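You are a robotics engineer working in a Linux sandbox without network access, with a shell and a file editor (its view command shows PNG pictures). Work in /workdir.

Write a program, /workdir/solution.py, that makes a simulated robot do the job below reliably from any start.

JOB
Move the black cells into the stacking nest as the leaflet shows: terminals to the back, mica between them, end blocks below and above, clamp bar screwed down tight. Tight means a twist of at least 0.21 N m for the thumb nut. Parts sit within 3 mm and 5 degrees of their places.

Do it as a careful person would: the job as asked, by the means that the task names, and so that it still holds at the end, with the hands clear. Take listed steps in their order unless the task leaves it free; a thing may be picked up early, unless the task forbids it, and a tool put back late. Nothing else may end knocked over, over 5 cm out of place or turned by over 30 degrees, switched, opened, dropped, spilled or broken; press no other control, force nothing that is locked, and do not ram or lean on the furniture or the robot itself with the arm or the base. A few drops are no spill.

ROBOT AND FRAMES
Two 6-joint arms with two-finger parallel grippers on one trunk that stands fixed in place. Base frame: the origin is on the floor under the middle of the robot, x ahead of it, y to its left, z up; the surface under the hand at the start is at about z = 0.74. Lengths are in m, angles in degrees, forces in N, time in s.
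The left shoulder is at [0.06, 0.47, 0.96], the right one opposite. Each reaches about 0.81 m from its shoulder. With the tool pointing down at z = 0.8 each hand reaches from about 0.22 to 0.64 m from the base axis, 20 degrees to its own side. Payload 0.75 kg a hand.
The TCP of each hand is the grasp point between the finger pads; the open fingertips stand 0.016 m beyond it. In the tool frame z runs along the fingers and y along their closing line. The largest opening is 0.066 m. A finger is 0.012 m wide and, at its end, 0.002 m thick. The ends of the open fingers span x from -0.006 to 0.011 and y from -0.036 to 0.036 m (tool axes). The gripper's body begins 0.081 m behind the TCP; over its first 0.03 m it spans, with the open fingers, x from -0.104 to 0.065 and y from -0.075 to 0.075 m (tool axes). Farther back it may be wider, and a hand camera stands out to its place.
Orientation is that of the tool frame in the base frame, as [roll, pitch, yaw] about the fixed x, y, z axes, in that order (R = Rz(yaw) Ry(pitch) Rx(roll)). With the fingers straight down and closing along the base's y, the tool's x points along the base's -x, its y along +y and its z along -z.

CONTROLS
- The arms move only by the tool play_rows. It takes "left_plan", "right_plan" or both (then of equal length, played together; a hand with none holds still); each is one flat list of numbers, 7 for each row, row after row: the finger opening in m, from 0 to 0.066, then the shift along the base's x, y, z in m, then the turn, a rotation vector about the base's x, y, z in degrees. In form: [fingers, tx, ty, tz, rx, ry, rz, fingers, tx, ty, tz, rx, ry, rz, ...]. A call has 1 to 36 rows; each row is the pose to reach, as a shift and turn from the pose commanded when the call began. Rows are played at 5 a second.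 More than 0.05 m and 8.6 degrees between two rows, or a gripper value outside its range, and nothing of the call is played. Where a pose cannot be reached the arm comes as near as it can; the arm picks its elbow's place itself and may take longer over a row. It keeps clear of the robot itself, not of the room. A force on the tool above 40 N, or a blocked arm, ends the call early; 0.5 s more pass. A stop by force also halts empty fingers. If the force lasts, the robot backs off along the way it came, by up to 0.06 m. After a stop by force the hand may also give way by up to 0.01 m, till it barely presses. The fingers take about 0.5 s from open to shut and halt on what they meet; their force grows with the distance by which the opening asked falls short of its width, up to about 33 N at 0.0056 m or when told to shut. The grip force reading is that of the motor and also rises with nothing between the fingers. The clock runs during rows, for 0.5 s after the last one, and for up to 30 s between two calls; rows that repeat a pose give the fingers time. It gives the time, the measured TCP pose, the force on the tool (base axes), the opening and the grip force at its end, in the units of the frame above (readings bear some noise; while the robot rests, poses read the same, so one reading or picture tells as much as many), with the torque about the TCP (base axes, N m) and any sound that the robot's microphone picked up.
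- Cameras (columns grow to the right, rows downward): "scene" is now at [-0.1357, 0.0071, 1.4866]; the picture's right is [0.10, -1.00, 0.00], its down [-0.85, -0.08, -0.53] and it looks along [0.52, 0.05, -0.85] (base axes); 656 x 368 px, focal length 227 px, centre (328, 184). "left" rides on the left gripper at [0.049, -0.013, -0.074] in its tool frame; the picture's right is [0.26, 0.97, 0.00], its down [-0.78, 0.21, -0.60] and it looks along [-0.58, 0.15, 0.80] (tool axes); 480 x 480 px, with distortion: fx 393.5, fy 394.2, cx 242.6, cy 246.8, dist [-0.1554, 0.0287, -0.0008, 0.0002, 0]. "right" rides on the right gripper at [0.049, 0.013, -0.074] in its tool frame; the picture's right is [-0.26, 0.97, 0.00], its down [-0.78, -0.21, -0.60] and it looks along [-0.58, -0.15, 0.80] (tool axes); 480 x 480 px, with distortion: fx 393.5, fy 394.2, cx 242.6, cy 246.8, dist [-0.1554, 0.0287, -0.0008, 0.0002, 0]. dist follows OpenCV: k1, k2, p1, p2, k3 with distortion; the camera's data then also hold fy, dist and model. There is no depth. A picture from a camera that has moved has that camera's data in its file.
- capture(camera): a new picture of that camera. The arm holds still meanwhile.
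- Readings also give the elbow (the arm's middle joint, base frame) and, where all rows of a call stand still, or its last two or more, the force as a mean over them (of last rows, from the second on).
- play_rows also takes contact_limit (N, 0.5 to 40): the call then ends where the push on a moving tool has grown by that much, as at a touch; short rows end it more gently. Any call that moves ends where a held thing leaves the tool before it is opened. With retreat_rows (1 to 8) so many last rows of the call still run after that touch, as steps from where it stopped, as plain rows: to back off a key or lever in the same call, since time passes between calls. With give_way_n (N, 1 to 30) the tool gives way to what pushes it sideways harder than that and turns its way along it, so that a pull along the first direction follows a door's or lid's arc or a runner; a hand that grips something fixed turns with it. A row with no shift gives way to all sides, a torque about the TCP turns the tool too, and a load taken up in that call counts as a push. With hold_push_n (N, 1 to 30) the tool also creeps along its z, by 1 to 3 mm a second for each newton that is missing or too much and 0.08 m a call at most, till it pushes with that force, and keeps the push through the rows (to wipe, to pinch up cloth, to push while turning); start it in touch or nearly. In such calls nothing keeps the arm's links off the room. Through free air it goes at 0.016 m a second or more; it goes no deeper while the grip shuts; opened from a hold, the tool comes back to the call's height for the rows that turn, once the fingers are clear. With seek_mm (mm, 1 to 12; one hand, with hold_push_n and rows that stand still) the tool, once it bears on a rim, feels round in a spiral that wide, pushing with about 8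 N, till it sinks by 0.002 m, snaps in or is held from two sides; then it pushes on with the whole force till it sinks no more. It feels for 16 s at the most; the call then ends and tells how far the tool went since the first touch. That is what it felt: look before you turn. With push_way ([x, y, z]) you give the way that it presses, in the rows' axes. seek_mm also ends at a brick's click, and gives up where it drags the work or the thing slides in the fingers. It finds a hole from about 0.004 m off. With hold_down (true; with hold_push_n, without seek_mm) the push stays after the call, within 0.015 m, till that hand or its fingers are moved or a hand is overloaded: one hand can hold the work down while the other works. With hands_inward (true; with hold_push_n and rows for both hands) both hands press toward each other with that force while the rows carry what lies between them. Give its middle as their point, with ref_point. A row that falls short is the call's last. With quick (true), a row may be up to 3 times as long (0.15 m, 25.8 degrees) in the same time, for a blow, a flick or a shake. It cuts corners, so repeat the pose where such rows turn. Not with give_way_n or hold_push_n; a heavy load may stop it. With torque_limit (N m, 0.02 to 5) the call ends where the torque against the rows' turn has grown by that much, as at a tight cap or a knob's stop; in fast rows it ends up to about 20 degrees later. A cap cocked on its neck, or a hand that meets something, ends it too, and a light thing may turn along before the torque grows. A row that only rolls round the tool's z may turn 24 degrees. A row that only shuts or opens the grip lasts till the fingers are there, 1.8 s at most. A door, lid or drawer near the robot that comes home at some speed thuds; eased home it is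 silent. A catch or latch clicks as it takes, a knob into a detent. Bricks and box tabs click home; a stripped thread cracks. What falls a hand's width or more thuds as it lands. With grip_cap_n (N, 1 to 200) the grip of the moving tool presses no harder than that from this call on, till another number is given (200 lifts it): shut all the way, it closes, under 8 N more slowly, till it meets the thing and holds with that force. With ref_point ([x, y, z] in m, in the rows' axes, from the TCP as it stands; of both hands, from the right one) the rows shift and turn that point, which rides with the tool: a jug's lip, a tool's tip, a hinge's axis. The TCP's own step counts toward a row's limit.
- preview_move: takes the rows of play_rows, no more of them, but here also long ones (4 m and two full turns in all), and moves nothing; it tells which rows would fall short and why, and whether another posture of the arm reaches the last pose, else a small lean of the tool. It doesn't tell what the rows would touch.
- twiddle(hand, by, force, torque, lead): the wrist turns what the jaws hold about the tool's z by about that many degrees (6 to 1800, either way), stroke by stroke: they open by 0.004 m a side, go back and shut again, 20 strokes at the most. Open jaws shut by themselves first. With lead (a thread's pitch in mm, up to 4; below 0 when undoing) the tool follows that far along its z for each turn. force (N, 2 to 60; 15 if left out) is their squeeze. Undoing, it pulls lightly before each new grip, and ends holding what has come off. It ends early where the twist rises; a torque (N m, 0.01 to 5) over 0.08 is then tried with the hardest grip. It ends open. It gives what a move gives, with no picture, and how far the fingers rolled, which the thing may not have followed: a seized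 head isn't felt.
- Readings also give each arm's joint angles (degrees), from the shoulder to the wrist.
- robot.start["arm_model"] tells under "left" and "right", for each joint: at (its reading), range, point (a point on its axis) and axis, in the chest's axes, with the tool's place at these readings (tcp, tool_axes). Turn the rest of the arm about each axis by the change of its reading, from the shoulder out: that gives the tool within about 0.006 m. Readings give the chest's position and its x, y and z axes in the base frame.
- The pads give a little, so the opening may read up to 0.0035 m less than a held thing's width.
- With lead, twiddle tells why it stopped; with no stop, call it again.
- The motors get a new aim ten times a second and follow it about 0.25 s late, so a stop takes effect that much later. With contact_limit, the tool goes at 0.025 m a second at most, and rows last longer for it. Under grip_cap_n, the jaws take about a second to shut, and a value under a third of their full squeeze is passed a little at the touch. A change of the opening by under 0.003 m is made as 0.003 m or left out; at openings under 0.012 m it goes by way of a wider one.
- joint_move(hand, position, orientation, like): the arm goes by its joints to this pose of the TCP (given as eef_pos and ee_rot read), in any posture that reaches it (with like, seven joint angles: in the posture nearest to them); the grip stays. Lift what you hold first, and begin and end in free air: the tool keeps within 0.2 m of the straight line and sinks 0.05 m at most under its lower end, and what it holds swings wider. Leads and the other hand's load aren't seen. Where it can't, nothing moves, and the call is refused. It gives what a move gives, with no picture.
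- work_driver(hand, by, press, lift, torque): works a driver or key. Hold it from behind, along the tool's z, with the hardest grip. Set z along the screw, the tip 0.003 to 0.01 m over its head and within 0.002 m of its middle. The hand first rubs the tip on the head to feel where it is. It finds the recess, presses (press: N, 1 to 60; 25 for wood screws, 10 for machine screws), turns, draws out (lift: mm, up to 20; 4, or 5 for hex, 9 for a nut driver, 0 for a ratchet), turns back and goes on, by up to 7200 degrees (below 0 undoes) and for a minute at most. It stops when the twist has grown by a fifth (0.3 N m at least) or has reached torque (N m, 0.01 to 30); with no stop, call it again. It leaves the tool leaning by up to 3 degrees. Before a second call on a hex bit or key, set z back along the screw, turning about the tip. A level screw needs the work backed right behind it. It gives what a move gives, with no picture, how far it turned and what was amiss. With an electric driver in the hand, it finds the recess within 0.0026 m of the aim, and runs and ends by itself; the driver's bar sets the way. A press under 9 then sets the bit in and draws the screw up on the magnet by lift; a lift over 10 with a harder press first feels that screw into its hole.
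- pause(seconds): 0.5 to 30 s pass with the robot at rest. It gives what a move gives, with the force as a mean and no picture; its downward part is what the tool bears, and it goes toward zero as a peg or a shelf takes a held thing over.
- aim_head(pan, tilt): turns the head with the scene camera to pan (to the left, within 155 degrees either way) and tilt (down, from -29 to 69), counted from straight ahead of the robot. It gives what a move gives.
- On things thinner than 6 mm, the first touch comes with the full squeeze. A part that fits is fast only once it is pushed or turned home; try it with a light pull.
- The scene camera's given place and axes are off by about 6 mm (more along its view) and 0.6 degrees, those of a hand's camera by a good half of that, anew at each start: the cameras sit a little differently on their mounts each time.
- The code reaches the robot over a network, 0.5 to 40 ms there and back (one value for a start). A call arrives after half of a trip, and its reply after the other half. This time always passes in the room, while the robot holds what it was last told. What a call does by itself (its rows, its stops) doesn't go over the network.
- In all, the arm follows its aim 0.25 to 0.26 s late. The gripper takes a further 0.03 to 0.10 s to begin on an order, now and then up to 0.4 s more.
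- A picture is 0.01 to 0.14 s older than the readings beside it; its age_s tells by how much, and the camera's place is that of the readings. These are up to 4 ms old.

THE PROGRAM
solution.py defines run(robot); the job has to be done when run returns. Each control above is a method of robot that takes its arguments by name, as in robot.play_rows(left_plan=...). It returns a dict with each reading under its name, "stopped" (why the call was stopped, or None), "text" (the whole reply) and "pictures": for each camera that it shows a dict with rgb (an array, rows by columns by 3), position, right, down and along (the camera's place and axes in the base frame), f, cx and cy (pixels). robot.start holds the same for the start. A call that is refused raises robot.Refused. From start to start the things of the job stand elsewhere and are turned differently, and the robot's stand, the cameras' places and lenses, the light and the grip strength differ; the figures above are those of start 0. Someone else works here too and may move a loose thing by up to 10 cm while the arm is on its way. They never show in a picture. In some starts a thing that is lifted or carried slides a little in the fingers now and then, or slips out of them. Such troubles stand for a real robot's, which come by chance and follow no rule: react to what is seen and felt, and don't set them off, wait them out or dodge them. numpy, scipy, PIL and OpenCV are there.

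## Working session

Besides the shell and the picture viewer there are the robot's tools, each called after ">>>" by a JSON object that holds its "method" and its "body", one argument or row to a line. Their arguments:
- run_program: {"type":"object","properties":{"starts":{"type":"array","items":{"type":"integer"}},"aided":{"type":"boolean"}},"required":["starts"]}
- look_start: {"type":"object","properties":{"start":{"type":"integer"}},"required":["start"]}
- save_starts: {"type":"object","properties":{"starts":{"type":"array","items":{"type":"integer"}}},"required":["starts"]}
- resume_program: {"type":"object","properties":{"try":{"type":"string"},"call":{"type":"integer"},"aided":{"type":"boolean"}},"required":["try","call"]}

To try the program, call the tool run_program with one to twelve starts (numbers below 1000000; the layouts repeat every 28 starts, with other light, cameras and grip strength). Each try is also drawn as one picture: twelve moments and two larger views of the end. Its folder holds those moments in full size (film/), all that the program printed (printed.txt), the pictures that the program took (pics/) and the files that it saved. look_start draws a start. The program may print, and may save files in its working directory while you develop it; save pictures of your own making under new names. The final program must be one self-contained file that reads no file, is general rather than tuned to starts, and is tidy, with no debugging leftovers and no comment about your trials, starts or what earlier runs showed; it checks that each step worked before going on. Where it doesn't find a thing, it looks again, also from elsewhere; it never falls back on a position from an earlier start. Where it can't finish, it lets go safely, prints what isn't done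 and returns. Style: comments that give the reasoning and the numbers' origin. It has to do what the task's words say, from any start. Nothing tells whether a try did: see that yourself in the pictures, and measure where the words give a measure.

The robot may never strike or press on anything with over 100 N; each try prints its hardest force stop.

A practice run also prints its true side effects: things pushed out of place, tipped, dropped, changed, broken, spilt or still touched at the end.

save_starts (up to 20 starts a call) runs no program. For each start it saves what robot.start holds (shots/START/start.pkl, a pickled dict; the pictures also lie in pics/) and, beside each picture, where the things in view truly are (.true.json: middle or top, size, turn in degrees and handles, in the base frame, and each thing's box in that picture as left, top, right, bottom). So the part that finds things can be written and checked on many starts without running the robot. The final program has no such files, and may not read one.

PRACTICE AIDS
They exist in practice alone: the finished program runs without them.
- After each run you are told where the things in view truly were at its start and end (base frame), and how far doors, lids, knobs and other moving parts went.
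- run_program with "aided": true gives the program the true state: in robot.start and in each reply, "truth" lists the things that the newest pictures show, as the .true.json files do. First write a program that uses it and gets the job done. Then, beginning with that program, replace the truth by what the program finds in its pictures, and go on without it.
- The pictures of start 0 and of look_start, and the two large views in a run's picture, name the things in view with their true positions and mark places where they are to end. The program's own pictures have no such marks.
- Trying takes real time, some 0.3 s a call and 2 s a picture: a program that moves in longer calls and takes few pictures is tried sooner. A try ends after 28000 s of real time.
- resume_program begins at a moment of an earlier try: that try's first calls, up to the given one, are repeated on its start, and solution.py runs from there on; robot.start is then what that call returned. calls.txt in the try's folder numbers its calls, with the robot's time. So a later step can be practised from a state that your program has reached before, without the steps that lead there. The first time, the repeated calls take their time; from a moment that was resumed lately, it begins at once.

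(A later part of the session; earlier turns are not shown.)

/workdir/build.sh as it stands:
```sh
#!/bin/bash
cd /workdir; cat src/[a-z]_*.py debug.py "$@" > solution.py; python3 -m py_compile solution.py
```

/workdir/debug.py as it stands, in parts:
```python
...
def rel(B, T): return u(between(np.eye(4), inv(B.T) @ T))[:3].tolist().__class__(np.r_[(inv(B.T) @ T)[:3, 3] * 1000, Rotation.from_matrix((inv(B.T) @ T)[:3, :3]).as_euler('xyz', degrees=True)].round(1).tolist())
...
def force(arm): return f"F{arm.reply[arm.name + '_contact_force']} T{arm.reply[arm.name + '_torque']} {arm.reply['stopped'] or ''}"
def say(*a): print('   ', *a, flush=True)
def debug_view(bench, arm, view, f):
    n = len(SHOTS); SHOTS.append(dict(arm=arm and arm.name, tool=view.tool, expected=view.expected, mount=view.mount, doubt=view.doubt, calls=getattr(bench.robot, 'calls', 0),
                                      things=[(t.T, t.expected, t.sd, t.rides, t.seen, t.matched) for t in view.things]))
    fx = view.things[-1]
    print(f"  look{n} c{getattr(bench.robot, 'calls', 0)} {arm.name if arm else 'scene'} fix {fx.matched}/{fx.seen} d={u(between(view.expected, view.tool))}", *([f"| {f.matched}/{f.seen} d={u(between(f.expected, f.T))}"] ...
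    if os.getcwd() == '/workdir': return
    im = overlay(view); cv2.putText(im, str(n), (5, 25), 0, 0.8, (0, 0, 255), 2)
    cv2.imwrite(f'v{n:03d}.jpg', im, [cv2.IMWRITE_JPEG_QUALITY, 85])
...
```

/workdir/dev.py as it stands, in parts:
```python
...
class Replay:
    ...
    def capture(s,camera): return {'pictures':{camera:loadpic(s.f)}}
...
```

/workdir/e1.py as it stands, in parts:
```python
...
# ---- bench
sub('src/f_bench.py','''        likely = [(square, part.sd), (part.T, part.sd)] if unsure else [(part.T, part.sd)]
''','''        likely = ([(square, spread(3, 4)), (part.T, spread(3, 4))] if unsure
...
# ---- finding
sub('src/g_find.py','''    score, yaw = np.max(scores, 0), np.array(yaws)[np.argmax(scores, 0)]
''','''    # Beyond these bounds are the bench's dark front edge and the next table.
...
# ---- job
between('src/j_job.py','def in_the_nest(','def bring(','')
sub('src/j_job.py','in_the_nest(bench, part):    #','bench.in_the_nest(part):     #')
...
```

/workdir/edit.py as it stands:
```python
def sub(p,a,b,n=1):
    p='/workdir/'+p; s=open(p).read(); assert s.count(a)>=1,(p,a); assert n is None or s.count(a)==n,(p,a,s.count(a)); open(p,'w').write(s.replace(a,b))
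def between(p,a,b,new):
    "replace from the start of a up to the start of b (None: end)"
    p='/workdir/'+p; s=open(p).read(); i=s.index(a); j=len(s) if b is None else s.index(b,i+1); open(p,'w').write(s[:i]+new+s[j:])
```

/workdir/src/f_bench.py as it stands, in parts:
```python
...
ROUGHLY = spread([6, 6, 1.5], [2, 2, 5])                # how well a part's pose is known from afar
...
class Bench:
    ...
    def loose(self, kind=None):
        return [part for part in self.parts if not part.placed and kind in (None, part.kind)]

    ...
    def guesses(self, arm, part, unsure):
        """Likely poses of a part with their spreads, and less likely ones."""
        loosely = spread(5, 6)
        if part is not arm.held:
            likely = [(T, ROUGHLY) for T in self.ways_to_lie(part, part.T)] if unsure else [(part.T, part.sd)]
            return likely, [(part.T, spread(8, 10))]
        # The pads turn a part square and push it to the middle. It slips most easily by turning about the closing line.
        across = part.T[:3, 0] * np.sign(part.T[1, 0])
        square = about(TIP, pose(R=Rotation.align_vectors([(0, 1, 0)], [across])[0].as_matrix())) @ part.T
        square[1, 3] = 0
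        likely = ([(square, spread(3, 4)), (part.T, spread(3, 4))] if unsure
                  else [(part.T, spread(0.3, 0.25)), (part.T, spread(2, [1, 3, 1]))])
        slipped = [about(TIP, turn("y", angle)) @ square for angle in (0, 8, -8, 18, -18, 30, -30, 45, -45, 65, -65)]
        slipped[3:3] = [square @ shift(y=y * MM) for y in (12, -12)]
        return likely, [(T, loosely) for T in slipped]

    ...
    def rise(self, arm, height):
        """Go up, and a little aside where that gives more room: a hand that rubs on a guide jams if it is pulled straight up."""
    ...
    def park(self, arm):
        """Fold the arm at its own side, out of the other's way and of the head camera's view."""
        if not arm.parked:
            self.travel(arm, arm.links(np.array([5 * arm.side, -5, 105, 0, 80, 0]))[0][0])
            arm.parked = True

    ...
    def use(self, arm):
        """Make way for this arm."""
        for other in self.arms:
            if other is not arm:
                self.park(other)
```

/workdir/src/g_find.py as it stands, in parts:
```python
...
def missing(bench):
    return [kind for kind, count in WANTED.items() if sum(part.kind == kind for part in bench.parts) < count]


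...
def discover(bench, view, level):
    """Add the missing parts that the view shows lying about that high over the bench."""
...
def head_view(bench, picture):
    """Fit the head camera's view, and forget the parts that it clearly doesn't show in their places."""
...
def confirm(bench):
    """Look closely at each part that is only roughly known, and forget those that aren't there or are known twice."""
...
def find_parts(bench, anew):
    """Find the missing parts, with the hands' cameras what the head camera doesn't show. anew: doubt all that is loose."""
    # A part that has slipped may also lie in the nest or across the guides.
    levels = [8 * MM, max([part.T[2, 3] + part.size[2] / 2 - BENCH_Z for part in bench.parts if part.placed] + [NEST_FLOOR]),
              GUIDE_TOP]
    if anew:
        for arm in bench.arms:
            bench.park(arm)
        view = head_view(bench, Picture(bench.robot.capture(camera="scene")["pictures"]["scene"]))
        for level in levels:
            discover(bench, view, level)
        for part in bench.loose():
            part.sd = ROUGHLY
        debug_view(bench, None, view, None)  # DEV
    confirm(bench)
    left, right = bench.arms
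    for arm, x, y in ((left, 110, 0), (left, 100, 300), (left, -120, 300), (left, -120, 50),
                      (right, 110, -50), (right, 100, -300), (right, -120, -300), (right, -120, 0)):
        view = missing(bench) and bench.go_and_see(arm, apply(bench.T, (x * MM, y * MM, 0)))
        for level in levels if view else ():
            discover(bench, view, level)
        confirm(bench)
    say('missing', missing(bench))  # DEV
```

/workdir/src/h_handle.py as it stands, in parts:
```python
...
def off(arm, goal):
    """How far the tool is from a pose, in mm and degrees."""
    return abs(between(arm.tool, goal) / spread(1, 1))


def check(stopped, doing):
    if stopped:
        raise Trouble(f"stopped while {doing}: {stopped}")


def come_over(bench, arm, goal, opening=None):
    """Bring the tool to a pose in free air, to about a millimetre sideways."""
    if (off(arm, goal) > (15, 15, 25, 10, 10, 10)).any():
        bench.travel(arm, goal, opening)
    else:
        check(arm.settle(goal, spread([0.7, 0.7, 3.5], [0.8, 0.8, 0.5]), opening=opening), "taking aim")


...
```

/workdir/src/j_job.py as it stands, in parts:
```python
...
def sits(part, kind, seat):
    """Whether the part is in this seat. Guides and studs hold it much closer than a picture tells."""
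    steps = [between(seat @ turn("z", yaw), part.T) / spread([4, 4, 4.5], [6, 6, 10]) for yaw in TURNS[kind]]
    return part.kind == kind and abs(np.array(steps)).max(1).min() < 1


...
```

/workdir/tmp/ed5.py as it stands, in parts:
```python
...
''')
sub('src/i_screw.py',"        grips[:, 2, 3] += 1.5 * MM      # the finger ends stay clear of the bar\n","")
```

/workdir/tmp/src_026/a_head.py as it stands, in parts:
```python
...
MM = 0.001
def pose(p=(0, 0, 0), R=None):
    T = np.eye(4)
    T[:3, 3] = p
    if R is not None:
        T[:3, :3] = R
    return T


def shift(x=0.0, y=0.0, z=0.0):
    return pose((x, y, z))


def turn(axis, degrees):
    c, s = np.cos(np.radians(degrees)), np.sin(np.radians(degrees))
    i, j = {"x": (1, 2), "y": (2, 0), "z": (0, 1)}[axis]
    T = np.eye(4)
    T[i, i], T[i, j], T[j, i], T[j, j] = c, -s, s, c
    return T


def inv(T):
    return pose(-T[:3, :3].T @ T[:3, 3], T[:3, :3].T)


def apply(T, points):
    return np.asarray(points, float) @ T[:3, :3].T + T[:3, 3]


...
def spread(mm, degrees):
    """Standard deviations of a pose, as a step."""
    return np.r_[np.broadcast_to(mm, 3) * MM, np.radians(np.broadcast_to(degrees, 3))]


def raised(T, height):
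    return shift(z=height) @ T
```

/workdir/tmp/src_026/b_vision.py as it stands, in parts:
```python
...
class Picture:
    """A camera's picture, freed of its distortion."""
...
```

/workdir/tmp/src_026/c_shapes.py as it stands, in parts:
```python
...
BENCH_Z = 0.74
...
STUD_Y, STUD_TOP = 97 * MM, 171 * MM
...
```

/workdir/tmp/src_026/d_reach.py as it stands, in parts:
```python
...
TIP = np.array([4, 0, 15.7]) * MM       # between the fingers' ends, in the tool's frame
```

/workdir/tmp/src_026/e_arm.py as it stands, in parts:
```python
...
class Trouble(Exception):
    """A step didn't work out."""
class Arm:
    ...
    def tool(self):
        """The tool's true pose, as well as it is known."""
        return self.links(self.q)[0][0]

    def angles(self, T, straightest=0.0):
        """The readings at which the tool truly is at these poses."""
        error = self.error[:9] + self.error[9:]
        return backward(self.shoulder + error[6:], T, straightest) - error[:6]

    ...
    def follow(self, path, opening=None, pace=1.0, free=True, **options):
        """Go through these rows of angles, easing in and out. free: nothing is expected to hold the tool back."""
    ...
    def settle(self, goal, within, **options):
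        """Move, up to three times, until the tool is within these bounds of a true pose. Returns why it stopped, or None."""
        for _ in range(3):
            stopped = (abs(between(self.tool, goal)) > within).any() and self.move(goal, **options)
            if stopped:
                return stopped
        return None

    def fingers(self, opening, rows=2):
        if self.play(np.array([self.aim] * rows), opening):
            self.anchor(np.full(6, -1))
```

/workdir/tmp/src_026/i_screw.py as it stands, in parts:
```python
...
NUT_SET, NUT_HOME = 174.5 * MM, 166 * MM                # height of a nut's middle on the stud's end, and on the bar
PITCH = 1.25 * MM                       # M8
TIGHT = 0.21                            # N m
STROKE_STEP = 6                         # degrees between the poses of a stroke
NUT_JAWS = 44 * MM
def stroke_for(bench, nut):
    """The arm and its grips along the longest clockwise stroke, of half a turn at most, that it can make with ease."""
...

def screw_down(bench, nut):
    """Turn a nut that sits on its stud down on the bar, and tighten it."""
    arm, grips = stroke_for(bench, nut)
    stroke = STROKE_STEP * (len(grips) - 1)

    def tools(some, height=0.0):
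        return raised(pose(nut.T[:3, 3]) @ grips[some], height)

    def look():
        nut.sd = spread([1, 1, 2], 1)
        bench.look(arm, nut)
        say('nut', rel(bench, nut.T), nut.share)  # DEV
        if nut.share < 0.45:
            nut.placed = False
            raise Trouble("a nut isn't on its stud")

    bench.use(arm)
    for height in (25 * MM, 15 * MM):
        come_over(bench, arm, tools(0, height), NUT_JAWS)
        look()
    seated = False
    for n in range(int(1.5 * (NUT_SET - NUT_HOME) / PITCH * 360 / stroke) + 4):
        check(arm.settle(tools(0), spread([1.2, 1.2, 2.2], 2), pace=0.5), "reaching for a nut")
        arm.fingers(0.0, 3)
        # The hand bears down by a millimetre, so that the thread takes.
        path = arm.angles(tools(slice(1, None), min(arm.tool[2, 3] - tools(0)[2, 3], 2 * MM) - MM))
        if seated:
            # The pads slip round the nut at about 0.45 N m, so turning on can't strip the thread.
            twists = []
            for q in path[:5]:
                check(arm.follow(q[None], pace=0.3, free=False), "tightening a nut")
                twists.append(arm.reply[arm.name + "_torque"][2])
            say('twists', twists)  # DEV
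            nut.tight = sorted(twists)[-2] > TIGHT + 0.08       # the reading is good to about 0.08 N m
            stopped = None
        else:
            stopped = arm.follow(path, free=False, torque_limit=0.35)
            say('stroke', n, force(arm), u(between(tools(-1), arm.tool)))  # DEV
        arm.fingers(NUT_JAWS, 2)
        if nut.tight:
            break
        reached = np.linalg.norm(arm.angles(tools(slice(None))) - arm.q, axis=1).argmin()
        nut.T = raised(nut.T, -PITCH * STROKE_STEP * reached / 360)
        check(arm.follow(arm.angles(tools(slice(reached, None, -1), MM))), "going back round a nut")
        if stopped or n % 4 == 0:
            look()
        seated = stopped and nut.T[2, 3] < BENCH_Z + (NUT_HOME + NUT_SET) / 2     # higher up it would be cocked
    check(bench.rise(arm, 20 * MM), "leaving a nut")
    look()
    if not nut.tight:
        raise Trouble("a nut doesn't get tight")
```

```bash
cd /workdir && sed -n 455,525p runs/030_start59/printed.txt | grep -v "^      head" | cut -c1-200; echo ======; sed -n 580,700p runs/030_start73/printed.txt | grep -v "^      head [cmb]" | cut -c1-160
```

```text
  look127 c421 left fix 143/157 d=[ 0.5 -0.7  1.   0.2  0.  -0. ] | 204/270 d=[-0.  -0.  -0.1  0.1 -0.1  0. ]
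    held lean18.9 tilt1.4 yaw0.3 x0.9 al-2.6 d-5.1 at [0.5, 0.0, 147.3, 0.2, 0.2, -0.0] 0.0515
    entered 10 13 [ 0.5  0.   2.5  0.2  0.2 -0. ]
      lower [ 0.5  0.2  0.2 -0.1  0.2  0.1] F[1.5, -0.6, -0.9] T[0.11, 0.01, 0.0] 
    release [1.0, 0.1, 127.5, -0.2, 0.3, 0.0] F[1.5, -0.6, -0.9] T[0.11, 0.01, 0.0]  room [9.4] [-40.9  57.4  43.1 -13.7  68.2  52.3]
  look128 c425 left fix 332/355 d=[-0.1 -0.8 -0.6  0.   0.2  0. ] | 192/277 d=[-0.  -0.8 -1.9 -0.4 -2.1  0.1]
    rests [-0.0, -0.8, 124.1, -0.4, -2.1, 0.1] 0.68
CHECKPOINT 12 call 426 t=938.1,902.5 cpu=284
  look129 c429 right fix 54/57 d=[ 1.5  1.   2.5  0.2 -0.4 -0.1] | 220/231 d=[ 1.3  1.2 -0.5 -0.2  0.2 -0. ]
    take block right lean-40.0 tilt0.0 yaw-27.0 x-0.0 al-0.0 d-2.2 off [ 1.4  0.4 33.1  1.   0.   0.4]
  look130 c433 right fix 48/56 d=[ 0.3 -0.  -0.  -0.  -0.  -0. ] | 204/217 d=[-0.  -0.  -0.1  0.1 -0.  -0. ]
    take block right lean-40.0 tilt0.0 yaw-27.0 x-0.0 al-0.0 d-2.1 off [ 1.1  0.2 17.3  0.1  0.7  0.1]
    at grip [ 5.   2.9 12.3  0.5 -1.8  0.7] touch True F[2.3, 1.1, 9.3] T[-0.09, -0.26, 0.03] 
Trouble: the fingers didn't get down beside the block
  look131 c444 scene fix 474/514 d=[ 1.5 -0.5 -3.9  0.1  0.  -0.1]
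  look132 c446 left fix 639/731 d=[ 1.6  1.8 -0.4 -0.2  0.   0.1] | 86/97 d=[-0.7 -0.2  0.   0.3 -0.   0.3]
  look133 c448 left fix 625/741 d=[ 0.2 -0.3 -0.2 -0.  -0.1 -0. ] | 14/20 d=[-0.1  0.   0.  -0.  -0.   0. ]
  look134 c451 right fix 470/551 d=[ 0.  -0.7 -1.3 -0.4  0.2  0.2] | 20/21 d=[ 0.2 -0.2  0.1 -0.1  0.   0. ]
  look135 c453 right fix 102/110 d=[ 0.6  1.   2.   0.3 -0.3  0.1] | 61/62 d=[ 6.7  2.2 -2.2  0.6 -0.1  2.9]
    missing []
CHECKPOINT 12 call 453 t=992.8,1002.5 cpu=295
  look136 c455 right fix 48/88 d=[ 1.2  1.3  1.6  0.1 -0.4  0. ] | 188/214 d=[-0.6 -0.3 -1.   0.1  0.1 -0.3]
    take block right lean-45.0 tilt0.0 yaw-27.0 x-0.0 al-30.0 d-1.3 off [ 0.2  0.4 28.2  0.1  0.5  0.3]
  look137 c457 right fix 42/75 d=[-0.   0.1  0.1 -0.  -0.   0. ] | 184/215 d=[-0.1  0.1 -0.1 -0.  -0.   0. ]
    take block right lean-45.0 tilt0.0 yaw-27.0 x-0.0 al-30.0 d-1.3 off [ 1.1  1.  21.2  0.1  0.2  0.1]
    at grip [ 4.2  1.4  7.6  0.1 -1.6  0.7] touch True F[-4.7, 0.3, 9.4] T[-0.1, -0.29, -0.01] 
Trouble: the fingers didn't get down beside the block
  look138 c468 scene fix 473/515 d=[ 2.  -0.4 -4.5 -0.  -0.1  0.1]
  look139 c470 left fix 631/728 d=[ 0.3  0.  -0.  -0.1  0.1  0. ] | 84/97 d=[ 0.  -0.5  0.1  0.5 -0.1  0. ]
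  look140 c472 left fix 619/735 d=[ 0.3 -0.2  0.  -0.  -0.1 -0. ] | 19/20 d=[ 1.  -1.2 -0.1 -0.2 -0.1 -0. ]
  look141 c475 right fix 471/549 d=[ 0.2 -0.5 -1.6 -0.3  0.2  0.1] | 21/21 d=[-0.   0.   0.1 -0.1  0.1  0. ]
  look142 c477 right fix 84/92 d=[ 0.5  0.8  2.3  0.3 -0.3  0.1] | 61/64 d=[ 1.3  0.5 -0.7 -0.6 -0.4  0.7]
    missing []
CHECKPOINT 12 call 477 t=1048.2,1057.7 cpu=307
  look143 c479 right fix 46/81 d=[ 1.2  1.2  1.6  0.1 -0.4 -0.1] | 183/206 d=[ 0.9  0.1 -1.  -0.1  0.5  0.4]
    take block right lean-40.0 tilt-5.0 yaw-27.0 x-0.1 al-15.0 d0.9 off [ 0.5 16.7 24.4  5.8  2.3  0.1]
  look144 c481 right fix 57/69 d=[-0.2 -0.5 -0.5 -0.2 -0.1  0.1] | 207/230 d=[-0.2 -0.3 -0.4 -0.2 -0.2  0.1]
    take block right lean-40.0 tilt-5.0 yaw-27.0 x-0.0 al-15.0 d1.4 off [ 0.6  1.4 20.   0.   0.4  0.2]
    at grip [ 1.7  1.   1.2 -0.1 -0.6  0.2] touch True F[1.1, -0.2, 4.3] T[-0.03, -0.04, 0.05] 
======
  look164 c618 left fix 142/168 d=[-0.1 -0.1  0.1 -0.   0.   0. ] | 40/48 d=[ 0.1  0.1 -0.  -0.1  0.2 -0. ]
    nut [0.1, 97.1, 166.5, 0.4, -0.7, -150.0] 0.7547169811320755
    twists [0.23, 0.36, 0.51, 0.57, 0.47]
  look165 c627 left fix 95/108 d=[ 0.3  0.1 -0.4 -0.2  0.1 -0.1] | 61/71 d=[ 0.1 -0.2 -0.2 -0.   0.1  0. ]
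    nut [0.3, 96.9, 166.3, 0.4, -0.8, -150.0] 0.8026315789473685
CHECKPOINT 15 call 627 t=1458.8,1107.3 cpu=439
  look166 c630 right fix 89/105 d=[ 0.1  1.5  3.5  0.3 -0.  -0.2] | 0/54 d=[ 0.  0. -0. -0.  0. -0.]
Trouble: a nut isn't where it was
      head nut [0.3, 96.9, 166.3, 0.4, -0.8, -150.0] 14 16
      head nut [-184.7, -92.2, 9.3, 0.5, -0.1, 30.3] 0 20
  look167 c634 scene fix 462/498 d=[ 2.5 -0.7 -3.4 -0.1 -0.   0.2]
  look168 c636 right fix 468/559 d=[ 0.1  0.7 -1.3 -0.1  0.3 -0. ] | 0/22 d=[ 0.  0.  0.  0. -0.  0.]
  look169 c639 left fix 474/617 d=[ 0.8 -0.6  1.4 -0.1  0.1  0.2] | 0/26 d=[ 0.  0.  0. -0.  0.  0.]
    not confirmed nut [-184.7, -92.2, 9.3, 0.5, -0.1, 30.3]
  look170 c641 left fix 179/215 d=[ 0.3  0.1  0.1 -0.   0.1 -0.1]
      candidate nut [ 299. -387.] 0 0.42
        fit 0 0 [309.7, -402.5, 9.0, 0.0, 0.0, 0.0]
      candidate nut [-4. 81.] 0 0.2
  look171 c643 left fix 263/283 d=[-0.3  0.2 -2.  -0.1  0.1 -0. ]
  look172 c645 left fix 432/458 d=[-0.   0.5 -1.4 -0.1 -0.3 -0. ]
      candidate nut [-220.  201.] 0 0.42
        fit 2 9 [-226.2, 194.7, 9.1, -0.0, -0.0, -0.0]
      candidate nut [-220.  231.] 0 0.37
        fit 2 8 [-226.5, 228.2, 9.0, -0.0, -0.1, -0.0]
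      candidate nut [-220.  255.] 0 0.26
        fit 2 8 [-226.5, 253.9, 9.0, -0.0, -0.1, 0.0]
      candidate nut [-208.  282.] 0 0.23
      candidate nut [-211.  270.] 0 0.27
  look173 c647 left fix 473/541 d=[ 1.7 -0.5  1.3 -0.2  0.3  0.1]
      candidate nut [-220.   60.] 0 0.28
        fit 2 5 [-228.3, 58.9, 9.1, 0.0, 0.0, 0.0]
      candidate nut [-196.   75.] 0 0.35
      candidate nut [-202.   72.] 0 0.45
  look174 c650 right fix 235/288 d=[ 0.6 -0.2  0.3 -0.  -0.1  0.1]
  look175 c652 right fix 229/290 d=[ 0.4 -0.  -0.2  0.  -0.1 -0. ]
      candidate nut [ 305. -423.] 0 0.26
        fit 0 0 [314.6, -425.6, 9.0, 0.0, 0.0, 0.0]
  look176 c654 right fix 356/475 d=[ 0.1 -0.  -0.3  0.  -0.  -0.1]
      candidate nut [-220. -204.] 0 0.43
        fit 2 8 [-226.5, -199.4, 9.1, 0.0, -0.0, 0.0]
      candidate nut [-220. -255.] 0 0.31
        fit 2 8 [-226.7, -254.0, 9.0, 0.0, -0.1, -0.0]
      candidate nut [ 299. -426.] 0 0.28
        fit 0 0 [312.5, -428.7, 9.0, 0.0, 0.0, 0.0]
      candidate nut [-220. -231.] 0 0.24
        fit 3 7 [-226.6, -226.6, 9.1, 0.0, -0.0, -0.0]
      candidate nut [-208. -285.] 0 0.34
      candidate nut [-211. -273.] 0 0.41
  look177 c656 right fix 535/660 d=[-1.  -0.2 -0.7  0.   0.2 -0.1]
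      candidate nut [-220.   81.] 0 0.28
        fit 1 5 [-221.0, 85.2, 9.0, 0.0, 0.0, 0.0]
      candidate nut [-220.  -21.] 0 0.27
        fit 3 8 [-225.5, -18.9, 9.0, 0.0, -0.0, 0.1]
      candidate nut [-208.  -30.] 0 0.69
      candidate nut [-211.  -24.] 0 0.82
      candidate nut [-211.    0.] 0 0.22
    missing ['nut']
CHECKPOINT 15 call 656 t=1516.8,1532.6 cpu=449
Trouble: no nut is to be found
      head nut [0.2, 97.1, 166.2, 0.4, -0.7, -150.0] 16 16
      candidate nut [-145. -123.] 0 0.83
        fit 20 20 [-137.0, -124.4, 9.1, 0.0, -0.0, 0.0]
  look178 c660 scene fix 459/499 d=[ 1.9 -0.3 -3.3 -0.   0.   0.1]
  look179 c662 right fix 570/657 d=[ 0.2 -0.1 -0.2  0.   0.1  0. ] | 21/21 d=[ 7.2 -2.4  0.   0.2  0.1  0. ]
    missing []
CHECKPOINT 15 call 662 t=1516.8,1546.8 cpu=450
  look180 c664 right fix 152/219 d=[ 0.2 -0.9 -0.  -0.  -0.1  0.1] | 58/60 d=[ 1.2  0.3  1.1 -0.1  0.1 -0.8]
    take nut right lean-15.0 tilt0.0 yaw0.0 x0.0 al-0.0 d0.0 off [ 1.4  0.7 29.9  0.8  0.2  0.8]
  look181 c667 right fix 157/210 d=[ 0.1  0.   0.2  0.1  0.  -0.1] | 56/61 d=[ 0.  -0.   0.  -0.  -0.2  0. ]
    take nut right lean-15.0 tilt0.0 yaw0.0 x-0.0 al0.0 d0.0 off [ 0.5  0.6 19.9  0.2  0.4  0.5]
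    at grip [ 0.4  1.1  0.5  0.2  0.  -0.1] touch False F[-1.8, -1.8, 2.8] T[-0.07, 0.05, 0.05] 
    opening 0.0287 33.0
  look182 c671 right fix 120/174 d=[-0.3 -0.  -0.1  0.   0.   0. ] | 46/50 d=[-0.5 -0.1  0.4  0.8 -1.2 -0.4]
    held lean-16.2 tilt-0.7 yaw-0.6 x0.1 al1.0 d1.0 at [-127.7, -125.5, 45.8, -0.7, 0.6, 0.2] 0.0287
    to seat 0.0 [  0.   0.   0.   0. 345.] fall 1
  look183 c673 right fix 377/425 d=[-0.5 -0.9 -0.5 -0.1  0.1  0.1] | 45/47 d=[ 0.   0.1  0.  -0.   0.  -0. ]
    held lean-16.2 tilt-0.7 yaw-0.6 x0.0 al1.0 d1.0 at [-0.9, -99.1, 196.0, 0.2, -0.1, -15.3] 0.0287
  look184 c677 right fix 367/414 d=[ 0.1  0.1 -0.   0.   0.   0. ] | 43/44 d=[-0.  0.  0. -0.  0. -0.]
    held lean-16.2 tilt-0.7 yaw-0.6 x-0.0 al1.0 d1.0 at [-0.1, -96.8, 186.1, 0.4, 0.1, -14.8] 0.0287
      lower [-0.3  0.2  1.7  0.1  0.1 -0.3] F[0.2, -0.2, 0.6] T[-0.04, 0.06, 0.02] 
  look185 c679 right fix 345/406 d=[ 0.  -0.1 -0.1 -0.  -0.  -0. ] | 47/48 d=[-0. -0. -0.  0. -0. -0.]
    held lean-16.2 tilt-0.7 yaw-0.6 x-0.0 al1.0 d1.0 at [-0.6, -97.3, 177.5, 0.3, 0.4, -15.3] 0.0287
    entered 2 5 [-0.6 -0.3  2.   0.3  0.3 -0.3]
    release [-0.6, -97.3, 177.5, 0.3, 0.4, -15.3] F[0.2, -0.2, 0.6] T[-0.04, 0.06, 0.02]  room [15.8] [ 35.3  53.   40.7   9.9  71.9 137. ]
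  look186 c682 right fix 430/507 d=[-0.2  0.1 -0.1  0.   0.  -0. ] | 57/57 d=[-0.  -0.1 -1.   0.   0.1  0. ]
    rests [-0.0, -97.1, 173.5, -0.0, 0.1, -15.0] 0.92
CHECKPOINT 16 call 683 t=1516.8,1576.1 cpu=455
  look187 c685 right fix 353/364 d=[-0.4  0.5  0.8  0.2  0.  -0. ] | 50/59 d=[-0.   0.8  0.2 -0.5 -0.  -0. ]
    nut [-0.0, -96.3, 173.7, -0.5, -0.0, -15.0] 0.78125
  look188 c687 right fix 338/358 d=[-0.1 -0.  -0.1 -0.   0.   0. ] | 54/64 d=[ 0.  -0.   0.1 -0.3  0.  -0. ]
    nut [-0.0, -96.3, 173.8, -0.8, -0.1, -15.1] 0.782608695652174
    stroke 0 F[-5.6, -6.8, 0.4] T[0.06, -0.06, 0.09]  [-0.3  1.  -0.4  0.3  0.   0.4]
  look189 c694 right fix 324/343 d=[ 0.1 -0.1  0.1  0.   0.  -0. ] | 55/71 d=[-0.  -0.1  0.2 -0.2 -0.   0. ]
```

```bash
cd /workdir && cp -r src tmp/src_030 && python3 - <<'E'
from edit import *
between('src/i_screw.py','def screw_down(bench, nut):',None,'''def screw_down(bench, nut):
    """Turn a nut that sits on its stud down on the bar, and tighten it."""
    _, y, z = apply(inv(bench.T), nut.T[:3, 3])
    nut.T = bench.T @ shift(0, np.sign(y) * STUD_Y, z)
    arm, grips = stroke_for(bench, nut)

    def tools(some, height=0.0):
        return raised(pose(nut.T[:3, 3]) @ grips[some], height)

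    def look():
        """Measure how far down the nut is; in all other ways the stud holds it."""
        before, nut.sd = nut.T, spread([0.3, 0.3, 2], 0.2)
        bench.look(arm, nut)
        say('nut', rel(bench, nut.T), nut.share)  # DEV
        nut.T = raised(before, nut.T[2, 3] - before[2, 3])

    def expect(there):
        if not there:
            nut.placed = False
            raise Trouble("a nut isn't on its stud")

    bench.use(arm)
    for height in (25 * MM, 15 * MM):
        come_over(bench, arm, tools(0, height), NUT_JAWS)
        look()
    expect(nut.share > 0.3)
    seated, twists = False, []
    for n in range(int(1.5 * (NUT_SET - NUT_HOME) / PITCH * 360 / STROKE_STEP / (len(grips) - 1)) + 6):
        check(arm.settle(tools(0), spread([1.2, 1.2, 2.2], 2), pace=0.5), "reaching for a nut")
        arm.fingers(0.0, 3)
        expect(abs(arm.opening - nut.size[0]) < 5 * MM)
        # The hand bears down by a millimetre, so that the thread takes.
        path = arm.angles(tools(slice(1, None), min(arm.tool[2, 3] - tools(0)[2, 3], 2 * MM) - MM))
        gripped = apply(arm.tool, TIP)
        # The pads slip round the nut at about 0.45 N m, so turning on can't strip the thread.
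        # But where only one of them slips, the other rolls the hand off sideways.
        for rows in path[:7, None] if seated else [path]:
            stopped = arm.follow(rows, pace=0.3, free=False) if seated else arm.follow(rows, free=False, torque_limit=TIGHT)
            twists += [arm.reply[arm.name + "_torque"][2]] * seated
            held_up = bool(stopped) or np.linalg.norm(apply(arm.tool, TIP) - gripped) > (4 if seated else 8) * MM
            say('stroke', n, seated, force(arm), (apply(arm.tool, TIP) - gripped) * 1000, np.linalg.norm(arm.angles(tools(slice(None))) - arm.q, axis=1).argmin())  # DEV
            if held_up:
                break
        arm.fingers(NUT_JAWS, 2)
        # The wrist's friction adds up to 0.12 N m to the reading; a single reading may be farther off.
        nut.tight = sum(twist > TIGHT + 0.12 for twist in twists) >= 2
        if nut.tight:
            break
        reached = np.linalg.norm(arm.angles(tools(slice(None))) - arm.q, axis=1).argmin()
        nut.T = raised(nut.T, -PITCH * STROKE_STEP * reached / 360)
        height = 15 * MM if held_up or seated else MM
        check(height > MM and bench.rise(arm, height) or arm.follow(arm.angles(tools(slice(reached, None, -1), height))),
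              "going back round a nut")
        if held_up or n % 4 == 0:
            look()
        seated = held_up and nut.T[2, 3] < BENCH_Z + (NUT_HOME + NUT_SET) / 2     # higher up it would be cocked
    check(bench.rise(arm, 20 * MM), "leaving a nut")
    if not nut.tight:
        raise Trouble("a nut doesn't get tight")
''')
sub('src/f_bench.py','''            return likely, [(part.T, spread(8, 10))]''','''            return likely, [] if part.placed else [(part.T, spread(8, 10))]''')
sub('src/j_job.py','''    steps = [between(seat @ turn("z", yaw), part.T)''','''    if kind == "nut":                   # it may be anywhere on the thread
        seat = raised(seat, np.clip(part.T[2, 3] - seat[2, 3], NUT_HOME - NUT_SET, 0))
    steps = [between(seat @ turn("z", yaw), part.T)''')
between('src/g_find.py','''    if anew:
        for arm in bench.arms:''','''    left, right = bench.arms''','''    for part in bench.loose() if anew else ():
        part.sd = ROUGHLY
    for n in range(2):                  # only what a close look has shown to be gone is searched for
        if missing(bench) if n else anew:
            for arm in bench.arms:
                bench.park(arm)
            view = head_view(bench, Picture(bench.robot.capture(camera="scene")["pictures"]["scene"]))
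            for level in levels:
                discover(bench, view, level)
            debug_view(bench, None, view, None)  # DEV
        confirm(bench)
''')
E
sed -n 1,118p src/g_find.py
```

```text
# ---------------------------------------------------------------------------
# Finding the fixture and the parts.
# ---------------------------------------------------------------------------
WANTED = {"cell": 6, "mica": 5, "block": 2, "bar": 1, "nut": 2}
MADE_OF = {"cell": ("black", "red"), "mica": ("tan",), "block": ("metal", "grey", "white"), "bar": ("orange",),
           "nut": ("black",)}
MAP_STEP = 3 * MM
MAP = np.stack(np.meshgrid(np.arange(-0.25, 0.36, MAP_STEP), np.arange(-0.6, 0.6, MAP_STEP), indexing="ij"), -1)
HEAD_DOUBT = np.diag(spread(6, 0.6) ** 2)               # how far off the head camera's given pose is


def find_fixture(picture):
    """The bench frame, from the head camera's picture; None if the fixture doesn't show."""
    best = (-np.inf, None)
    for x, y in itertools.product(np.arange(0.36, 0.62, 0.05), np.arange(-0.25, 0.26, 0.05)):
        fixture = Thing(BENCH + FIXTURE, shift(x, y, BENCH_Z), spread([50, 50, 0.1], [0.01, 0.01, 10]))
        view = View(picture, [fixture], picture.T, np.eye(4), HEAD_DOUBT / 100)
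        best = max(best, (view.search(40, range(-9, 10, 3), fixture, width=6), view), key=lambda pair: pair[0])
    view = best[1].fit().fit()
    return view.things[0].T if view.things[0].share > 0.35 else None


def from_above(bench, view, height):
    """Maps of the bench at a height: the stuff that is seen, the stuff that is foreseen, and what is in sight."""
    picture = view.picture
    X = apply(inv(view.tool @ view.mount) @ bench.T, np.dstack([MAP, np.full(MAP.shape[:2], height)]))
    uv = picture.pixel(X)
    in_sight = picture.inside(uv) & (X[..., 2] > 0)
    seen, foreseen = np.zeros((2,) + in_sight.shape, int)
    seen[in_sight] = picture.stuffs()[tuple(np.round(uv[in_sight]).astype(int).T[::-1])]
    depth, foreseen[in_sight], _ = view.cast(uv[in_sight])
    in_sight[in_sight] = depth > X[in_sight, 2] - 25 * MM
    return seen, foreseen, in_sight


def find_backdrop(bench, view):
    """Boxes for what stands behind the fixture, such as the leaflet: it begins where the green bench ends for long."""
    seen, _, in_sight = from_above(bench, view, 0.0)
    covered = cv2.blur(np.where(in_sight, seen != STUFF["green"], 0.5).astype(np.float32), (9, 1))
    boxes, depth = Boxes(), round(0.09 / MAP_STEP)      # deeper than any part that lies there
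    first = np.searchsorted(MAP[:, 0, 0], 0.14)
    for j in range(0, MAP.shape[1], 10):
        feet = [i for i in range(first, len(MAP) - depth) if covered[i, j] > 0.8 and covered[i:i + depth, j].mean() > 0.9]
        if feet:                        # the leaflet leans back by some 30 degrees; 20 are reckoned with
            boxes += Boxes.of(((0, 60), (-20, 20), (0, 320))).at(shift(*MAP[feet[0], j]) @ turn("y", 20))
    return boxes


def likely_places(kind, maps):
    """Where the maps show a patch of the kind's size and colour that nothing known accounts for: x, y and heading."""
    def mean(image, patch):
        return cv2.filter2D(image.astype(np.float32), -1, patch / patch.sum(), borderType=cv2.BORDER_CONSTANT)

    seen, foreseen, in_sight = maps
    own = [STUFF[name] for name in MADE_OF[kind]]
    evidence = np.where(np.isin(seen, own), 1.0 - np.isin(foreseen, own), -1.0) * in_sight
    count = int(np.hypot(*SIZE[kind][:2]) / 2 / MAP_STEP) + 7
    offsets = np.stack(np.meshgrid(*[np.arange(-count, count + 1) * MAP_STEP] * 2, indexing="ij"), -1)
    yaws, scores = range(0, 180, 180 if kind == "nut" else 5), []
    for yaw in yaws:
        local = abs(offsets @ turn("z", yaw)[:2, :2])
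        beyond = np.hypot(*local.T) - SIZE[kind][0] / 2 if kind == "nut" else (local - SIZE[kind][:2] / 2).max(-1)
        inside, ring = beyond < -MM, (beyond > 9 * MM) & (beyond < 18 * MM)
        label = 1.0
        if kind == "cell":              # two black ends with the bright label between them
            inside &= local[..., 1] > 42 * MM
            label = mean(seen == STUFF["metal"], (local < (12 * MM, 28 * MM)).all(-1))
        scores.append(mean(evidence, inside) - 1.5 * mean(evidence > 0, ring) + label - 1)
    # Beyond these bounds are the bench's dark front edge and the next table.
    score = np.where((MAP[..., 0] > -0.22) & (abs(MAP[..., 1]) < 0.5), np.max(scores, 0), -1)
    yaw = np.array(yaws)[np.argmax(scores, 0)]
    for _ in range(WANTED[kind] + 4):
        best = np.unravel_index(score.argmax(), score.shape)
        if score[best] < (-0.15 if kind == "cell" else 0.2):   # cells lie close together, which lowers their scores
            return
        say('  candidate', kind, MAP[best] * 1000, yaw[best], round(float(score[best]), 2))  # DEV
        yield (*MAP[best], yaw[best])
        local = abs((MAP - MAP[best]) @ turn("z", yaw[best])[:2, :2])
        score[(local < 0.8 * SIZE[kind][:2]).all(-1)] = -1


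def missing(bench):
    return [kind for kind, count in WANTED.items() if sum(part.kind == kind for part in bench.parts) < count]


def terminals_first(view, T):
    """A cell's pose, turned round if its red terminal shows at the other side."""
    ways = [T, T @ turn("z", 180)]
    tab = np.array([(x, y, 7) for x in (19, 22, 25) for y in (34, 42, 50)]) * MM
    uv = np.array([view.picture.pixel(apply(inv(view.tool @ view.mount) @ way, tab)) for way in ways])
    redness = pick(view.picture.colour, uv)[..., 1].mean(1)
    return ways[int(redness[1] > redness[0] + 0.15)]


def discover(bench, view, level):
    """Add the missing parts that the view shows lying about that high over the bench."""
    for kind in missing(bench):
        eye, top = (view.tool @ view.mount)[:3, 3], level + SIZE[kind][2]
        for x, y, yaw in likely_places(kind, from_above(bench, view, top)):
            part, T = Part(kind, None, ROUGHLY), bench.T @ shift(x, y, top) @ turn("z", yaw)
            sight = T[:3, 3] - eye
            for _ in range(2):          # along the line of sight to the height at which it rests
                part.T = bench.resting(part, T)
                T[:3, 3] += sight * np.clip(part.T[2, 3] + part.size[2] / 2 - T[2, 3], -0.012, 0.012) / sight[2]
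            if abs(part.T[2, 3] + part.size[2] / 2 - T[2, 3]) > 12 * MM:
                continue
            view.things.insert(0, Thing(SOLIDS[kind], part.T))
            bench.match(view, 0, [(T, ROUGHLY) for T in bench.ways_to_lie(part, part.T)], 20)
            thing = view.things[0]
            say('    fit', thing.matched, thing.seen, rel(bench, thing.T))  # DEV
            if thing.share > 0.45 and gaps(thing.T, part.boxes, bench.obstacles())[0] > -6 * MM:
                part.T = thing.T = thing.expected = terminals_first(view, thing.T) if kind == "cell" else thing.T
                bench.parts.append(part)
                if kind not in missing(bench):
                    break
            else:
```

```bash
cd /workdir && grep -H "CHECKPOINT 1[56]" runs/030_start{57,82,79,62}/printed.txt | head -30; cat > ex31.py <<'E'
_R = {1098.8: '030_start57/ck473'}
_restore = restore
def restore(robot, path):
    t = min(_R, key=lambda t: abs(t - robot.start['t'])); say('resume', _R[t], robot.start['t'])
    return _restore(robot, f'/workdir/runs/{_R[t]}.pkl')
RESUME = True
_once = []
def STOP(B):
    nuts = [p for p in B.parts if p.kind == 'nut']
    if all(p.tight for p in nuts) and not _once:
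        _once.append(1); first = max(nuts, key=lambda p: p.T[1, 3]); first.tight = False; say('RETIGHTEN')
    return False
E
```

```text
runs/030_start57/printed.txt:CHECKPOINT 15 call 473 t=1098.8,1004.6 cpu=422
runs/030_start82/printed.txt:CHECKPOINT 15 call 575 t=1185.3,1079.2 cpu=325
runs/030_start82/printed.txt:CHECKPOINT 15 call 659 t=1430.2,1079.2 cpu=329
runs/030_start82/printed.txt:CHECKPOINT 16 call 681 t=1461.7,1079.2 cpu=335
runs/030_start82/printed.txt:CHECKPOINT 16 call 820 t=1467.8,1877.8 cpu=344
runs/030_start82/printed.txt:CHECKPOINT 16 call 843 t=1467.8,1923.1 cpu=348
runs/030_start79/printed.txt:CHECKPOINT 15 call 670 t=1285.2,1248.8 cpu=326
runs/030_start79/printed.txt:CHECKPOINT 15 call 788 t=1291.3,1613.8 cpu=332
runs/030_start79/printed.txt:CHECKPOINT 16 call 820 t=1291.3,1656.0 cpu=339
runs/030_start79/printed.txt:CHECKPOINT 16 call 905 t=1291.3,1899.3 cpu=346
runs/030_start62/printed.txt:CHECKPOINT 15 call 555 t=1016.0,892.9 cpu=246
runs/030_start62/printed.txt:CHECKPOINT 15 call 641 t=1245.8,892.9 cpu=250
runs/030_start62/printed.txt:CHECKPOINT 16 call 687 t=1302.1,892.9 cpu=264
runs/030_start62/printed.txt:CHECKPOINT 16 call 840 t=1672.2,892.9 cpu=273
```

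```bash
cd /workdir && sed -i "s#_R = .*#_R = {1098.8: '030_start57/ck473', 1185.3: '030_start82/ck575', 1016.0: '030_start62/ck555'}#" ex31.py && ./build.sh ex31.py
```

```text
(no output)
```

>>> {"method": "resume_program", "body": {
  "try": "030_start57",
  "call": 473
}}

```text
start 57: the program crashed; ended at 1104 s after 1 calls; force stops 0; side effects: none; picture: runs/031_start57/film.png
truly, at the start (base frame, m): end block middle [0.377, -0.215, 0.756], turned -94.0 degrees; black cell middle [0.435, 0.207, 0.763], turned -90.0 degrees; mica strip middle [0.382, -0.388, 0.751], turned -87.0 degrees; black cell middle [0.521, 0.207, 0.763], turned 90.0 degrees; mica strip middle [0.478, -0.215, 0.751], turned -92.0 degrees; black cell middle [0.615, 0.207, 0.763], turned -90.0 degrees; mica strip middle [0.465, -0.385, 0.751], turned -98.0 degrees; black cell middle [0.435, 0.38, 0.763], turned -90.0 degrees; mica strip middle [0.559, -0.217, 0.751], turned -88.0 degrees; black cell middle [0.525, 0.38, 0.763], turned -90.0 degrees; mica strip middle [0.593, -0.387, 0.751], turned -98.0 degrees; black cell middle [0.611, 0.38, 0.763], turned 90.0 degrees; end block middle [0.637, -0.216, 0.756], turned -90.0 degrees; clamp bar middle [0.423, 0.0, 0.746], turned -90.0 degrees; thumb nut middle [0.367, -0.039, 0.749], turned 15.0 degrees; thumb nut middle [0.355, 0.158, 0.749], turned 130.0 degrees
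truly, at the end (base frame, m): end block middle [0.53, 0.0, 0.768], turned -90.0 degrees; black cell middle [0.532, 0.0, 0.781], turned -90.0 degrees; black cell middle [0.532, 0.0, 0.848], turned -90.0 degrees; mica strip middle [0.529, 0.001, 0.806], turned -90.0 degrees; black cell middle [0.532, -0.001, 0.831], turned -90.0 degrees; black cell middle [0.532, -0.001, 0.798], turned -90.0 degrees; mica strip middle [0.529, 0.0, 0.823], turned -90.0 degrees; black cell middle [0.532, 0.0, 0.814], turned -90.0 degrees; mica strip middle [0.529, 0.0, 0.857], turned -90.0 degrees; black cell middle [0.532, -0.001, 0.865], turned -90.0 degrees; end block middle [0.529, -0.001, 0.878], turned -90.0 degrees; clamp bar middle [0.53, -0.001, 0.891], turned -90.0 degrees; thumb nut middle [0.367, -0.039, 0.749], turned 15.0 degrees; thumb nut middle [0.53, 0.097, 0.914], turned -113.0 degrees; stack leaflet middle [0.793, 0.043, 0.873], turned -90.0 degrees; blue cell middle [0.445, -0.71, 0.797], turned 90.0 degrees
Traceback (most recent call last):
  File "solution.py", line 1770, in run
    bench, troubles, shaken = Bench(robot), 0, False
                              ~~~~~^^^^^^^
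  File "solution.py", line 810, in __init__
    self.arms = [Arm(robot, "left"), Arm(robot, "right")]
                 ~~~^^^^^^^^^^^^^^^
  File "solution.py", line 647, in __init__
    self.told_mount = inv(self.read) @ Picture(robot.start["pictures"][name]).T
                                               ~~~~~~~~~~~~~~~~~~~~~~~^^^^^^
KeyError: 'left'
```

```bash
cd /workdir && echo 'Bench.__init__ = lambda s, r: None' >> ex31.py && ./build.sh ex31.py
```

```text
(no output)
```

>>> {"method": "resume_program", "body": {
  "try": "030_start57",
  "call": 473
}}

```text
start 57: the program crashed; ended at 1133 s after 13 calls; force stops 0; side effects: st nut1 is still touched; picture: runs/032_start57/film.png
truly, at the start (base frame, m): end block middle [0.377, -0.215, 0.756], turned -94.0 degrees; black cell middle [0.435, 0.207, 0.763], turned -90.0 degrees; mica strip middle [0.382, -0.388, 0.751], turned -87.0 degrees; black cell middle [0.521, 0.207, 0.763], turned 90.0 degrees; mica strip middle [0.478, -0.215, 0.751], turned -92.0 degrees; black cell middle [0.615, 0.207, 0.763], turned -90.0 degrees; mica strip middle [0.465, -0.385, 0.751], turned -98.0 degrees; black cell middle [0.435, 0.38, 0.763], turned -90.0 degrees; mica strip middle [0.559, -0.217, 0.751], turned -88.0 degrees; black cell middle [0.525, 0.38, 0.763], turned -90.0 degrees; mica strip middle [0.593, -0.387, 0.751], turned -98.0 degrees; black cell middle [0.611, 0.38, 0.763], turned 90.0 degrees; end block middle [0.637, -0.216, 0.756], turned -90.0 degrees; clamp bar middle [0.423, 0.0, 0.746], turned -90.0 degrees; thumb nut middle [0.367, -0.039, 0.749], turned 15.0 degrees; thumb nut middle [0.355, 0.158, 0.749], turned 130.0 degrees
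truly, at the end (base frame, m): end block middle [0.53, 0.0, 0.768], turned -90.0 degrees; black cell middle [0.532, 0.0, 0.781], turned -90.0 degrees; black cell middle [0.532, 0.0, 0.848], turned -90.0 degrees; mica strip middle [0.529, 0.001, 0.806], turned -90.0 degrees; black cell middle [0.532, -0.001, 0.831], turned -90.0 degrees; black cell middle [0.532, -0.001, 0.798], turned -90.0 degrees; mica strip middle [0.529, 0.0, 0.823], turned -90.0 degrees; black cell middle [0.532, 0.0, 0.814], turned -90.0 degrees; mica strip middle [0.529, 0.0, 0.857], turned -90.0 degrees; black cell middle [0.532, -0.001, 0.865], turned -90.0 degrees; end block middle [0.529, -0.001, 0.878], turned -90.0 degrees; clamp bar middle [0.53, -0.001, 0.891], turned -90.0 degrees; thumb nut middle [0.367, -0.039, 0.749], turned 15.0 degrees; thumb nut middle [0.53, 0.097, 0.913], turned -12.0 degrees; stack leaflet middle [0.793, 0.043, 0.873], turned -90.0 degrees; blue cell middle [0.445, -0.71, 0.797], turned 90.0 degrees
    resume 030_start57/ck473 1098.8
CHECKPOINT 15 call 473 t=1098.8,1098.8 cpu=0
  look0 c475 left fix 165/178 d=[-0.3 -1.5  1.3  0.1 -0.2 -0. ] | 54/70 d=[-0.1  0.1 -0.4 -0.   0.   0. ]
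    nut [-0.1, 97.1, 174.1, -0.0, 0.0, 0.0] 0.72
  look1 c478 left fix 167/194 d=[-0.   0.1 -0.6  0.   0.   0. ] | 44/50 d=[-0.1  0.1  0.1 -0.   0.   0. ]
    nut [-0.1, 97.1, 174.2, -0.0, 0.0, 0.0] 0.8
    stroke 0 False F[-6.7, 2.8, -0.6] T[0.05, -0.08, 0.08]  [-0.3  0.5 -1.2] 22
  look2 c484 left fix 163/188 d=[ 0.2 -0.1 -0.3  0.  -0.   0. ] | 31/40 d=[-0.1  0.1 -0.2  0.  -0.   0. ]
    nut [-0.1, 97.1, 173.5, 0.0, -0.0, 0.0] 0.6888888888888889
Traceback (most recent call last):
  File "solution.py", line 1783, in run
    if not next_step(bench):
           ~~~~~~~~~^^^^^^^
  File "solution.py", line 1729, in next_step
    screw_down(bench, slack[0])
    ~~~~~~~~~~^^^^^^^^^^^^^^^^^
  File "solution.py", line 1655, in screw_down
    twists += [arm.reply[arm.name + "_torque"][2]] * seated
              ~~~~~~~~~~~~~~~~~~~~~~~~~~~~~~~~~~~~~^~~~~~~~
TypeError: can't multiply sequence by non-int of type 'numpy.bool'
```

```bash
cd /workdir && python3 - <<'E'
from edit import *
between('src/i_screw.py','def screw_down(bench, nut):','    """Turn a nut that','''def twist(arm, path, twists=None):
    """Turn the gripped nut along rows of angles. Returns whether it held the hand up.

    With a list for the twists it goes by single steps, and on against the nut's hold: the pads slip round it at about
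    0.45 N m, so that can't strip the thread. But where only one of them slips, the other rolls the hand off sideways."""
    gripped = apply(arm.tool, TIP)

    def rolled_off(mm):
        say('twist', twists is not None, force(arm), (apply(arm.tool, TIP) - gripped) * 1000, np.linalg.norm(path - arm.q, axis=1).argmin(), len(path))  # DEV
        return np.linalg.norm(apply(arm.tool, TIP) - gripped) > mm * MM

    if twists is None:
        stopped = arm.follow(path, free=False, torque_limit=TIGHT)
        return rolled_off(8) or stopped is not None
    for q in path[:7]:
        stopped = arm.follow(q[None], pace=0.3, free=False)
        twists.append(arm.reply[arm.name + "_torque"][2])
        if rolled_off(5) or stopped:
            break
    return True


def screw_down(bench, nut):
''')
between('src/i_screw.py','        gripped = apply(arm.tool, TIP)\n        # The pads','        arm.fingers(NUT_JAWS, 2)','''        held_up = twist(arm, path, twists if seated else None)
''')
sub('src/i_screw.py','sum(twist > TIGHT + 0.12 for twist in twists) >= 2','sum(reading > TIGHT + 0.12 for reading in twists) >= 2')
between('src/i_screw.py','        height = 15 * MM if held_up or seated','        if held_up or n % 4','''        if held_up:                     # the hand may be off its middle, so it goes back over the nut, not round it
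            check(bench.rise(arm, 15 * MM), "leaving a nut")
        check(arm.follow(arm.angles(tools(slice(reached, None, -1), 15 * MM if held_up else MM))), "turning back")
''')
E
sed -n 28,110p src/i_screw.py; ./build.sh ex31.py
```

```text
def twist(arm, path, twists=None):
    """Turn the gripped nut along rows of angles. Returns whether it held the hand up.

    With a list for the twists it goes by single steps, and on against the nut's hold: the pads slip round it at about
    0.45 N m, so that can't strip the thread. But where only one of them slips, the other rolls the hand off sideways."""
    gripped = apply(arm.tool, TIP)

    def rolled_off(mm):
        say('twist', twists is not None, force(arm), (apply(arm.tool, TIP) - gripped) * 1000, np.linalg.norm(path - arm.q, axis=1).argmin(), len(path))  # DEV
        return np.linalg.norm(apply(arm.tool, TIP) - gripped) > mm * MM

    if twists is None:
        stopped = arm.follow(path, free=False, torque_limit=TIGHT)
        return rolled_off(8) or stopped is not None
    for q in path[:7]:
        stopped = arm.follow(q[None], pace=0.3, free=False)
        twists.append(arm.reply[arm.name + "_torque"][2])
        if rolled_off(5) or stopped:
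            break
    return True


def screw_down(bench, nut):
    """Turn a nut that sits on its stud down on the bar, and tighten it."""
    _, y, z = apply(inv(bench.T), nut.T[:3, 3])
    nut.T = bench.T @ shift(0, np.sign(y) * STUD_Y, z)
    arm, grips = stroke_for(bench, nut)

    def tools(some, height=0.0):
        return raised(pose(nut.T[:3, 3]) @ grips[some], height)

    def look():
        """Measure how far down the nut is; in all other ways the stud holds it."""
        before, nut.sd = nut.T, spread([0.3, 0.3, 2], 0.2)
        bench.look(arm, nut)
        say('nut', rel(bench, nut.T), nut.share)  # DEV
        nut.T = raised(before, nut.T[2, 3] - before[2, 3])

    def expect(there):
        if not there:
            nut.placed = False
            raise Trouble("a nut isn't on its stud")

    bench.use(arm)
    for height in (25 * MM, 15 * MM):
        come_over(bench, arm, tools(0, height), NUT_JAWS)
        look()
    expect(nut.share > 0.3)
    seated, twists = False, []
    for n in range(int(1.5 * (NUT_SET - NUT_HOME) / PITCH * 360 / STROKE_STEP / (len(grips) - 1)) + 6):
        check(arm.settle(tools(0), spread([1.2, 1.2, 2.2], 2), pace=0.5), "reaching for a nut")
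        arm.fingers(0.0, 3)
        expect(abs(arm.opening - nut.size[0]) < 5 * MM)
        # The hand bears down by a millimetre, so that the thread takes.
        path = arm.angles(tools(slice(1, None), min(arm.tool[2, 3] - tools(0)[2, 3], 2 * MM) - MM))
        held_up = twist(arm, path, twists if seated else None)
        arm.fingers(NUT_JAWS, 2)
        # The wrist's friction adds up to 0.12 N m to the reading; a single reading may be farther off.
        nut.tight = sum(reading > TIGHT + 0.12 for reading in twists) >= 2
        if nut.tight:
            break
        reached = np.linalg.norm(arm.angles(tools(slice(None))) - arm.q, axis=1).argmin()
        nut.T = raised(nut.T, -PITCH * STROKE_STEP * reached / 360)
        if held_up:                     # the hand may be off its middle, so it goes back over the nut, not round it
            check(bench.rise(arm, 15 * MM), "leaving a nut")
        check(arm.follow(arm.angles(tools(slice(reached, None, -1), 15 * MM if held_up else MM))), "turning back")
        if held_up or n % 4 == 0:
            look()
        seated = held_up and nut.T[2, 3] < BENCH_Z + (NUT_HOME + NUT_SET) / 2     # higher up it would be cocked
    check(bench.rise(arm, 20 * MM), "leaving a nut")
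    if not nut.tight:
        raise Trouble("a nut doesn't get tight")
```

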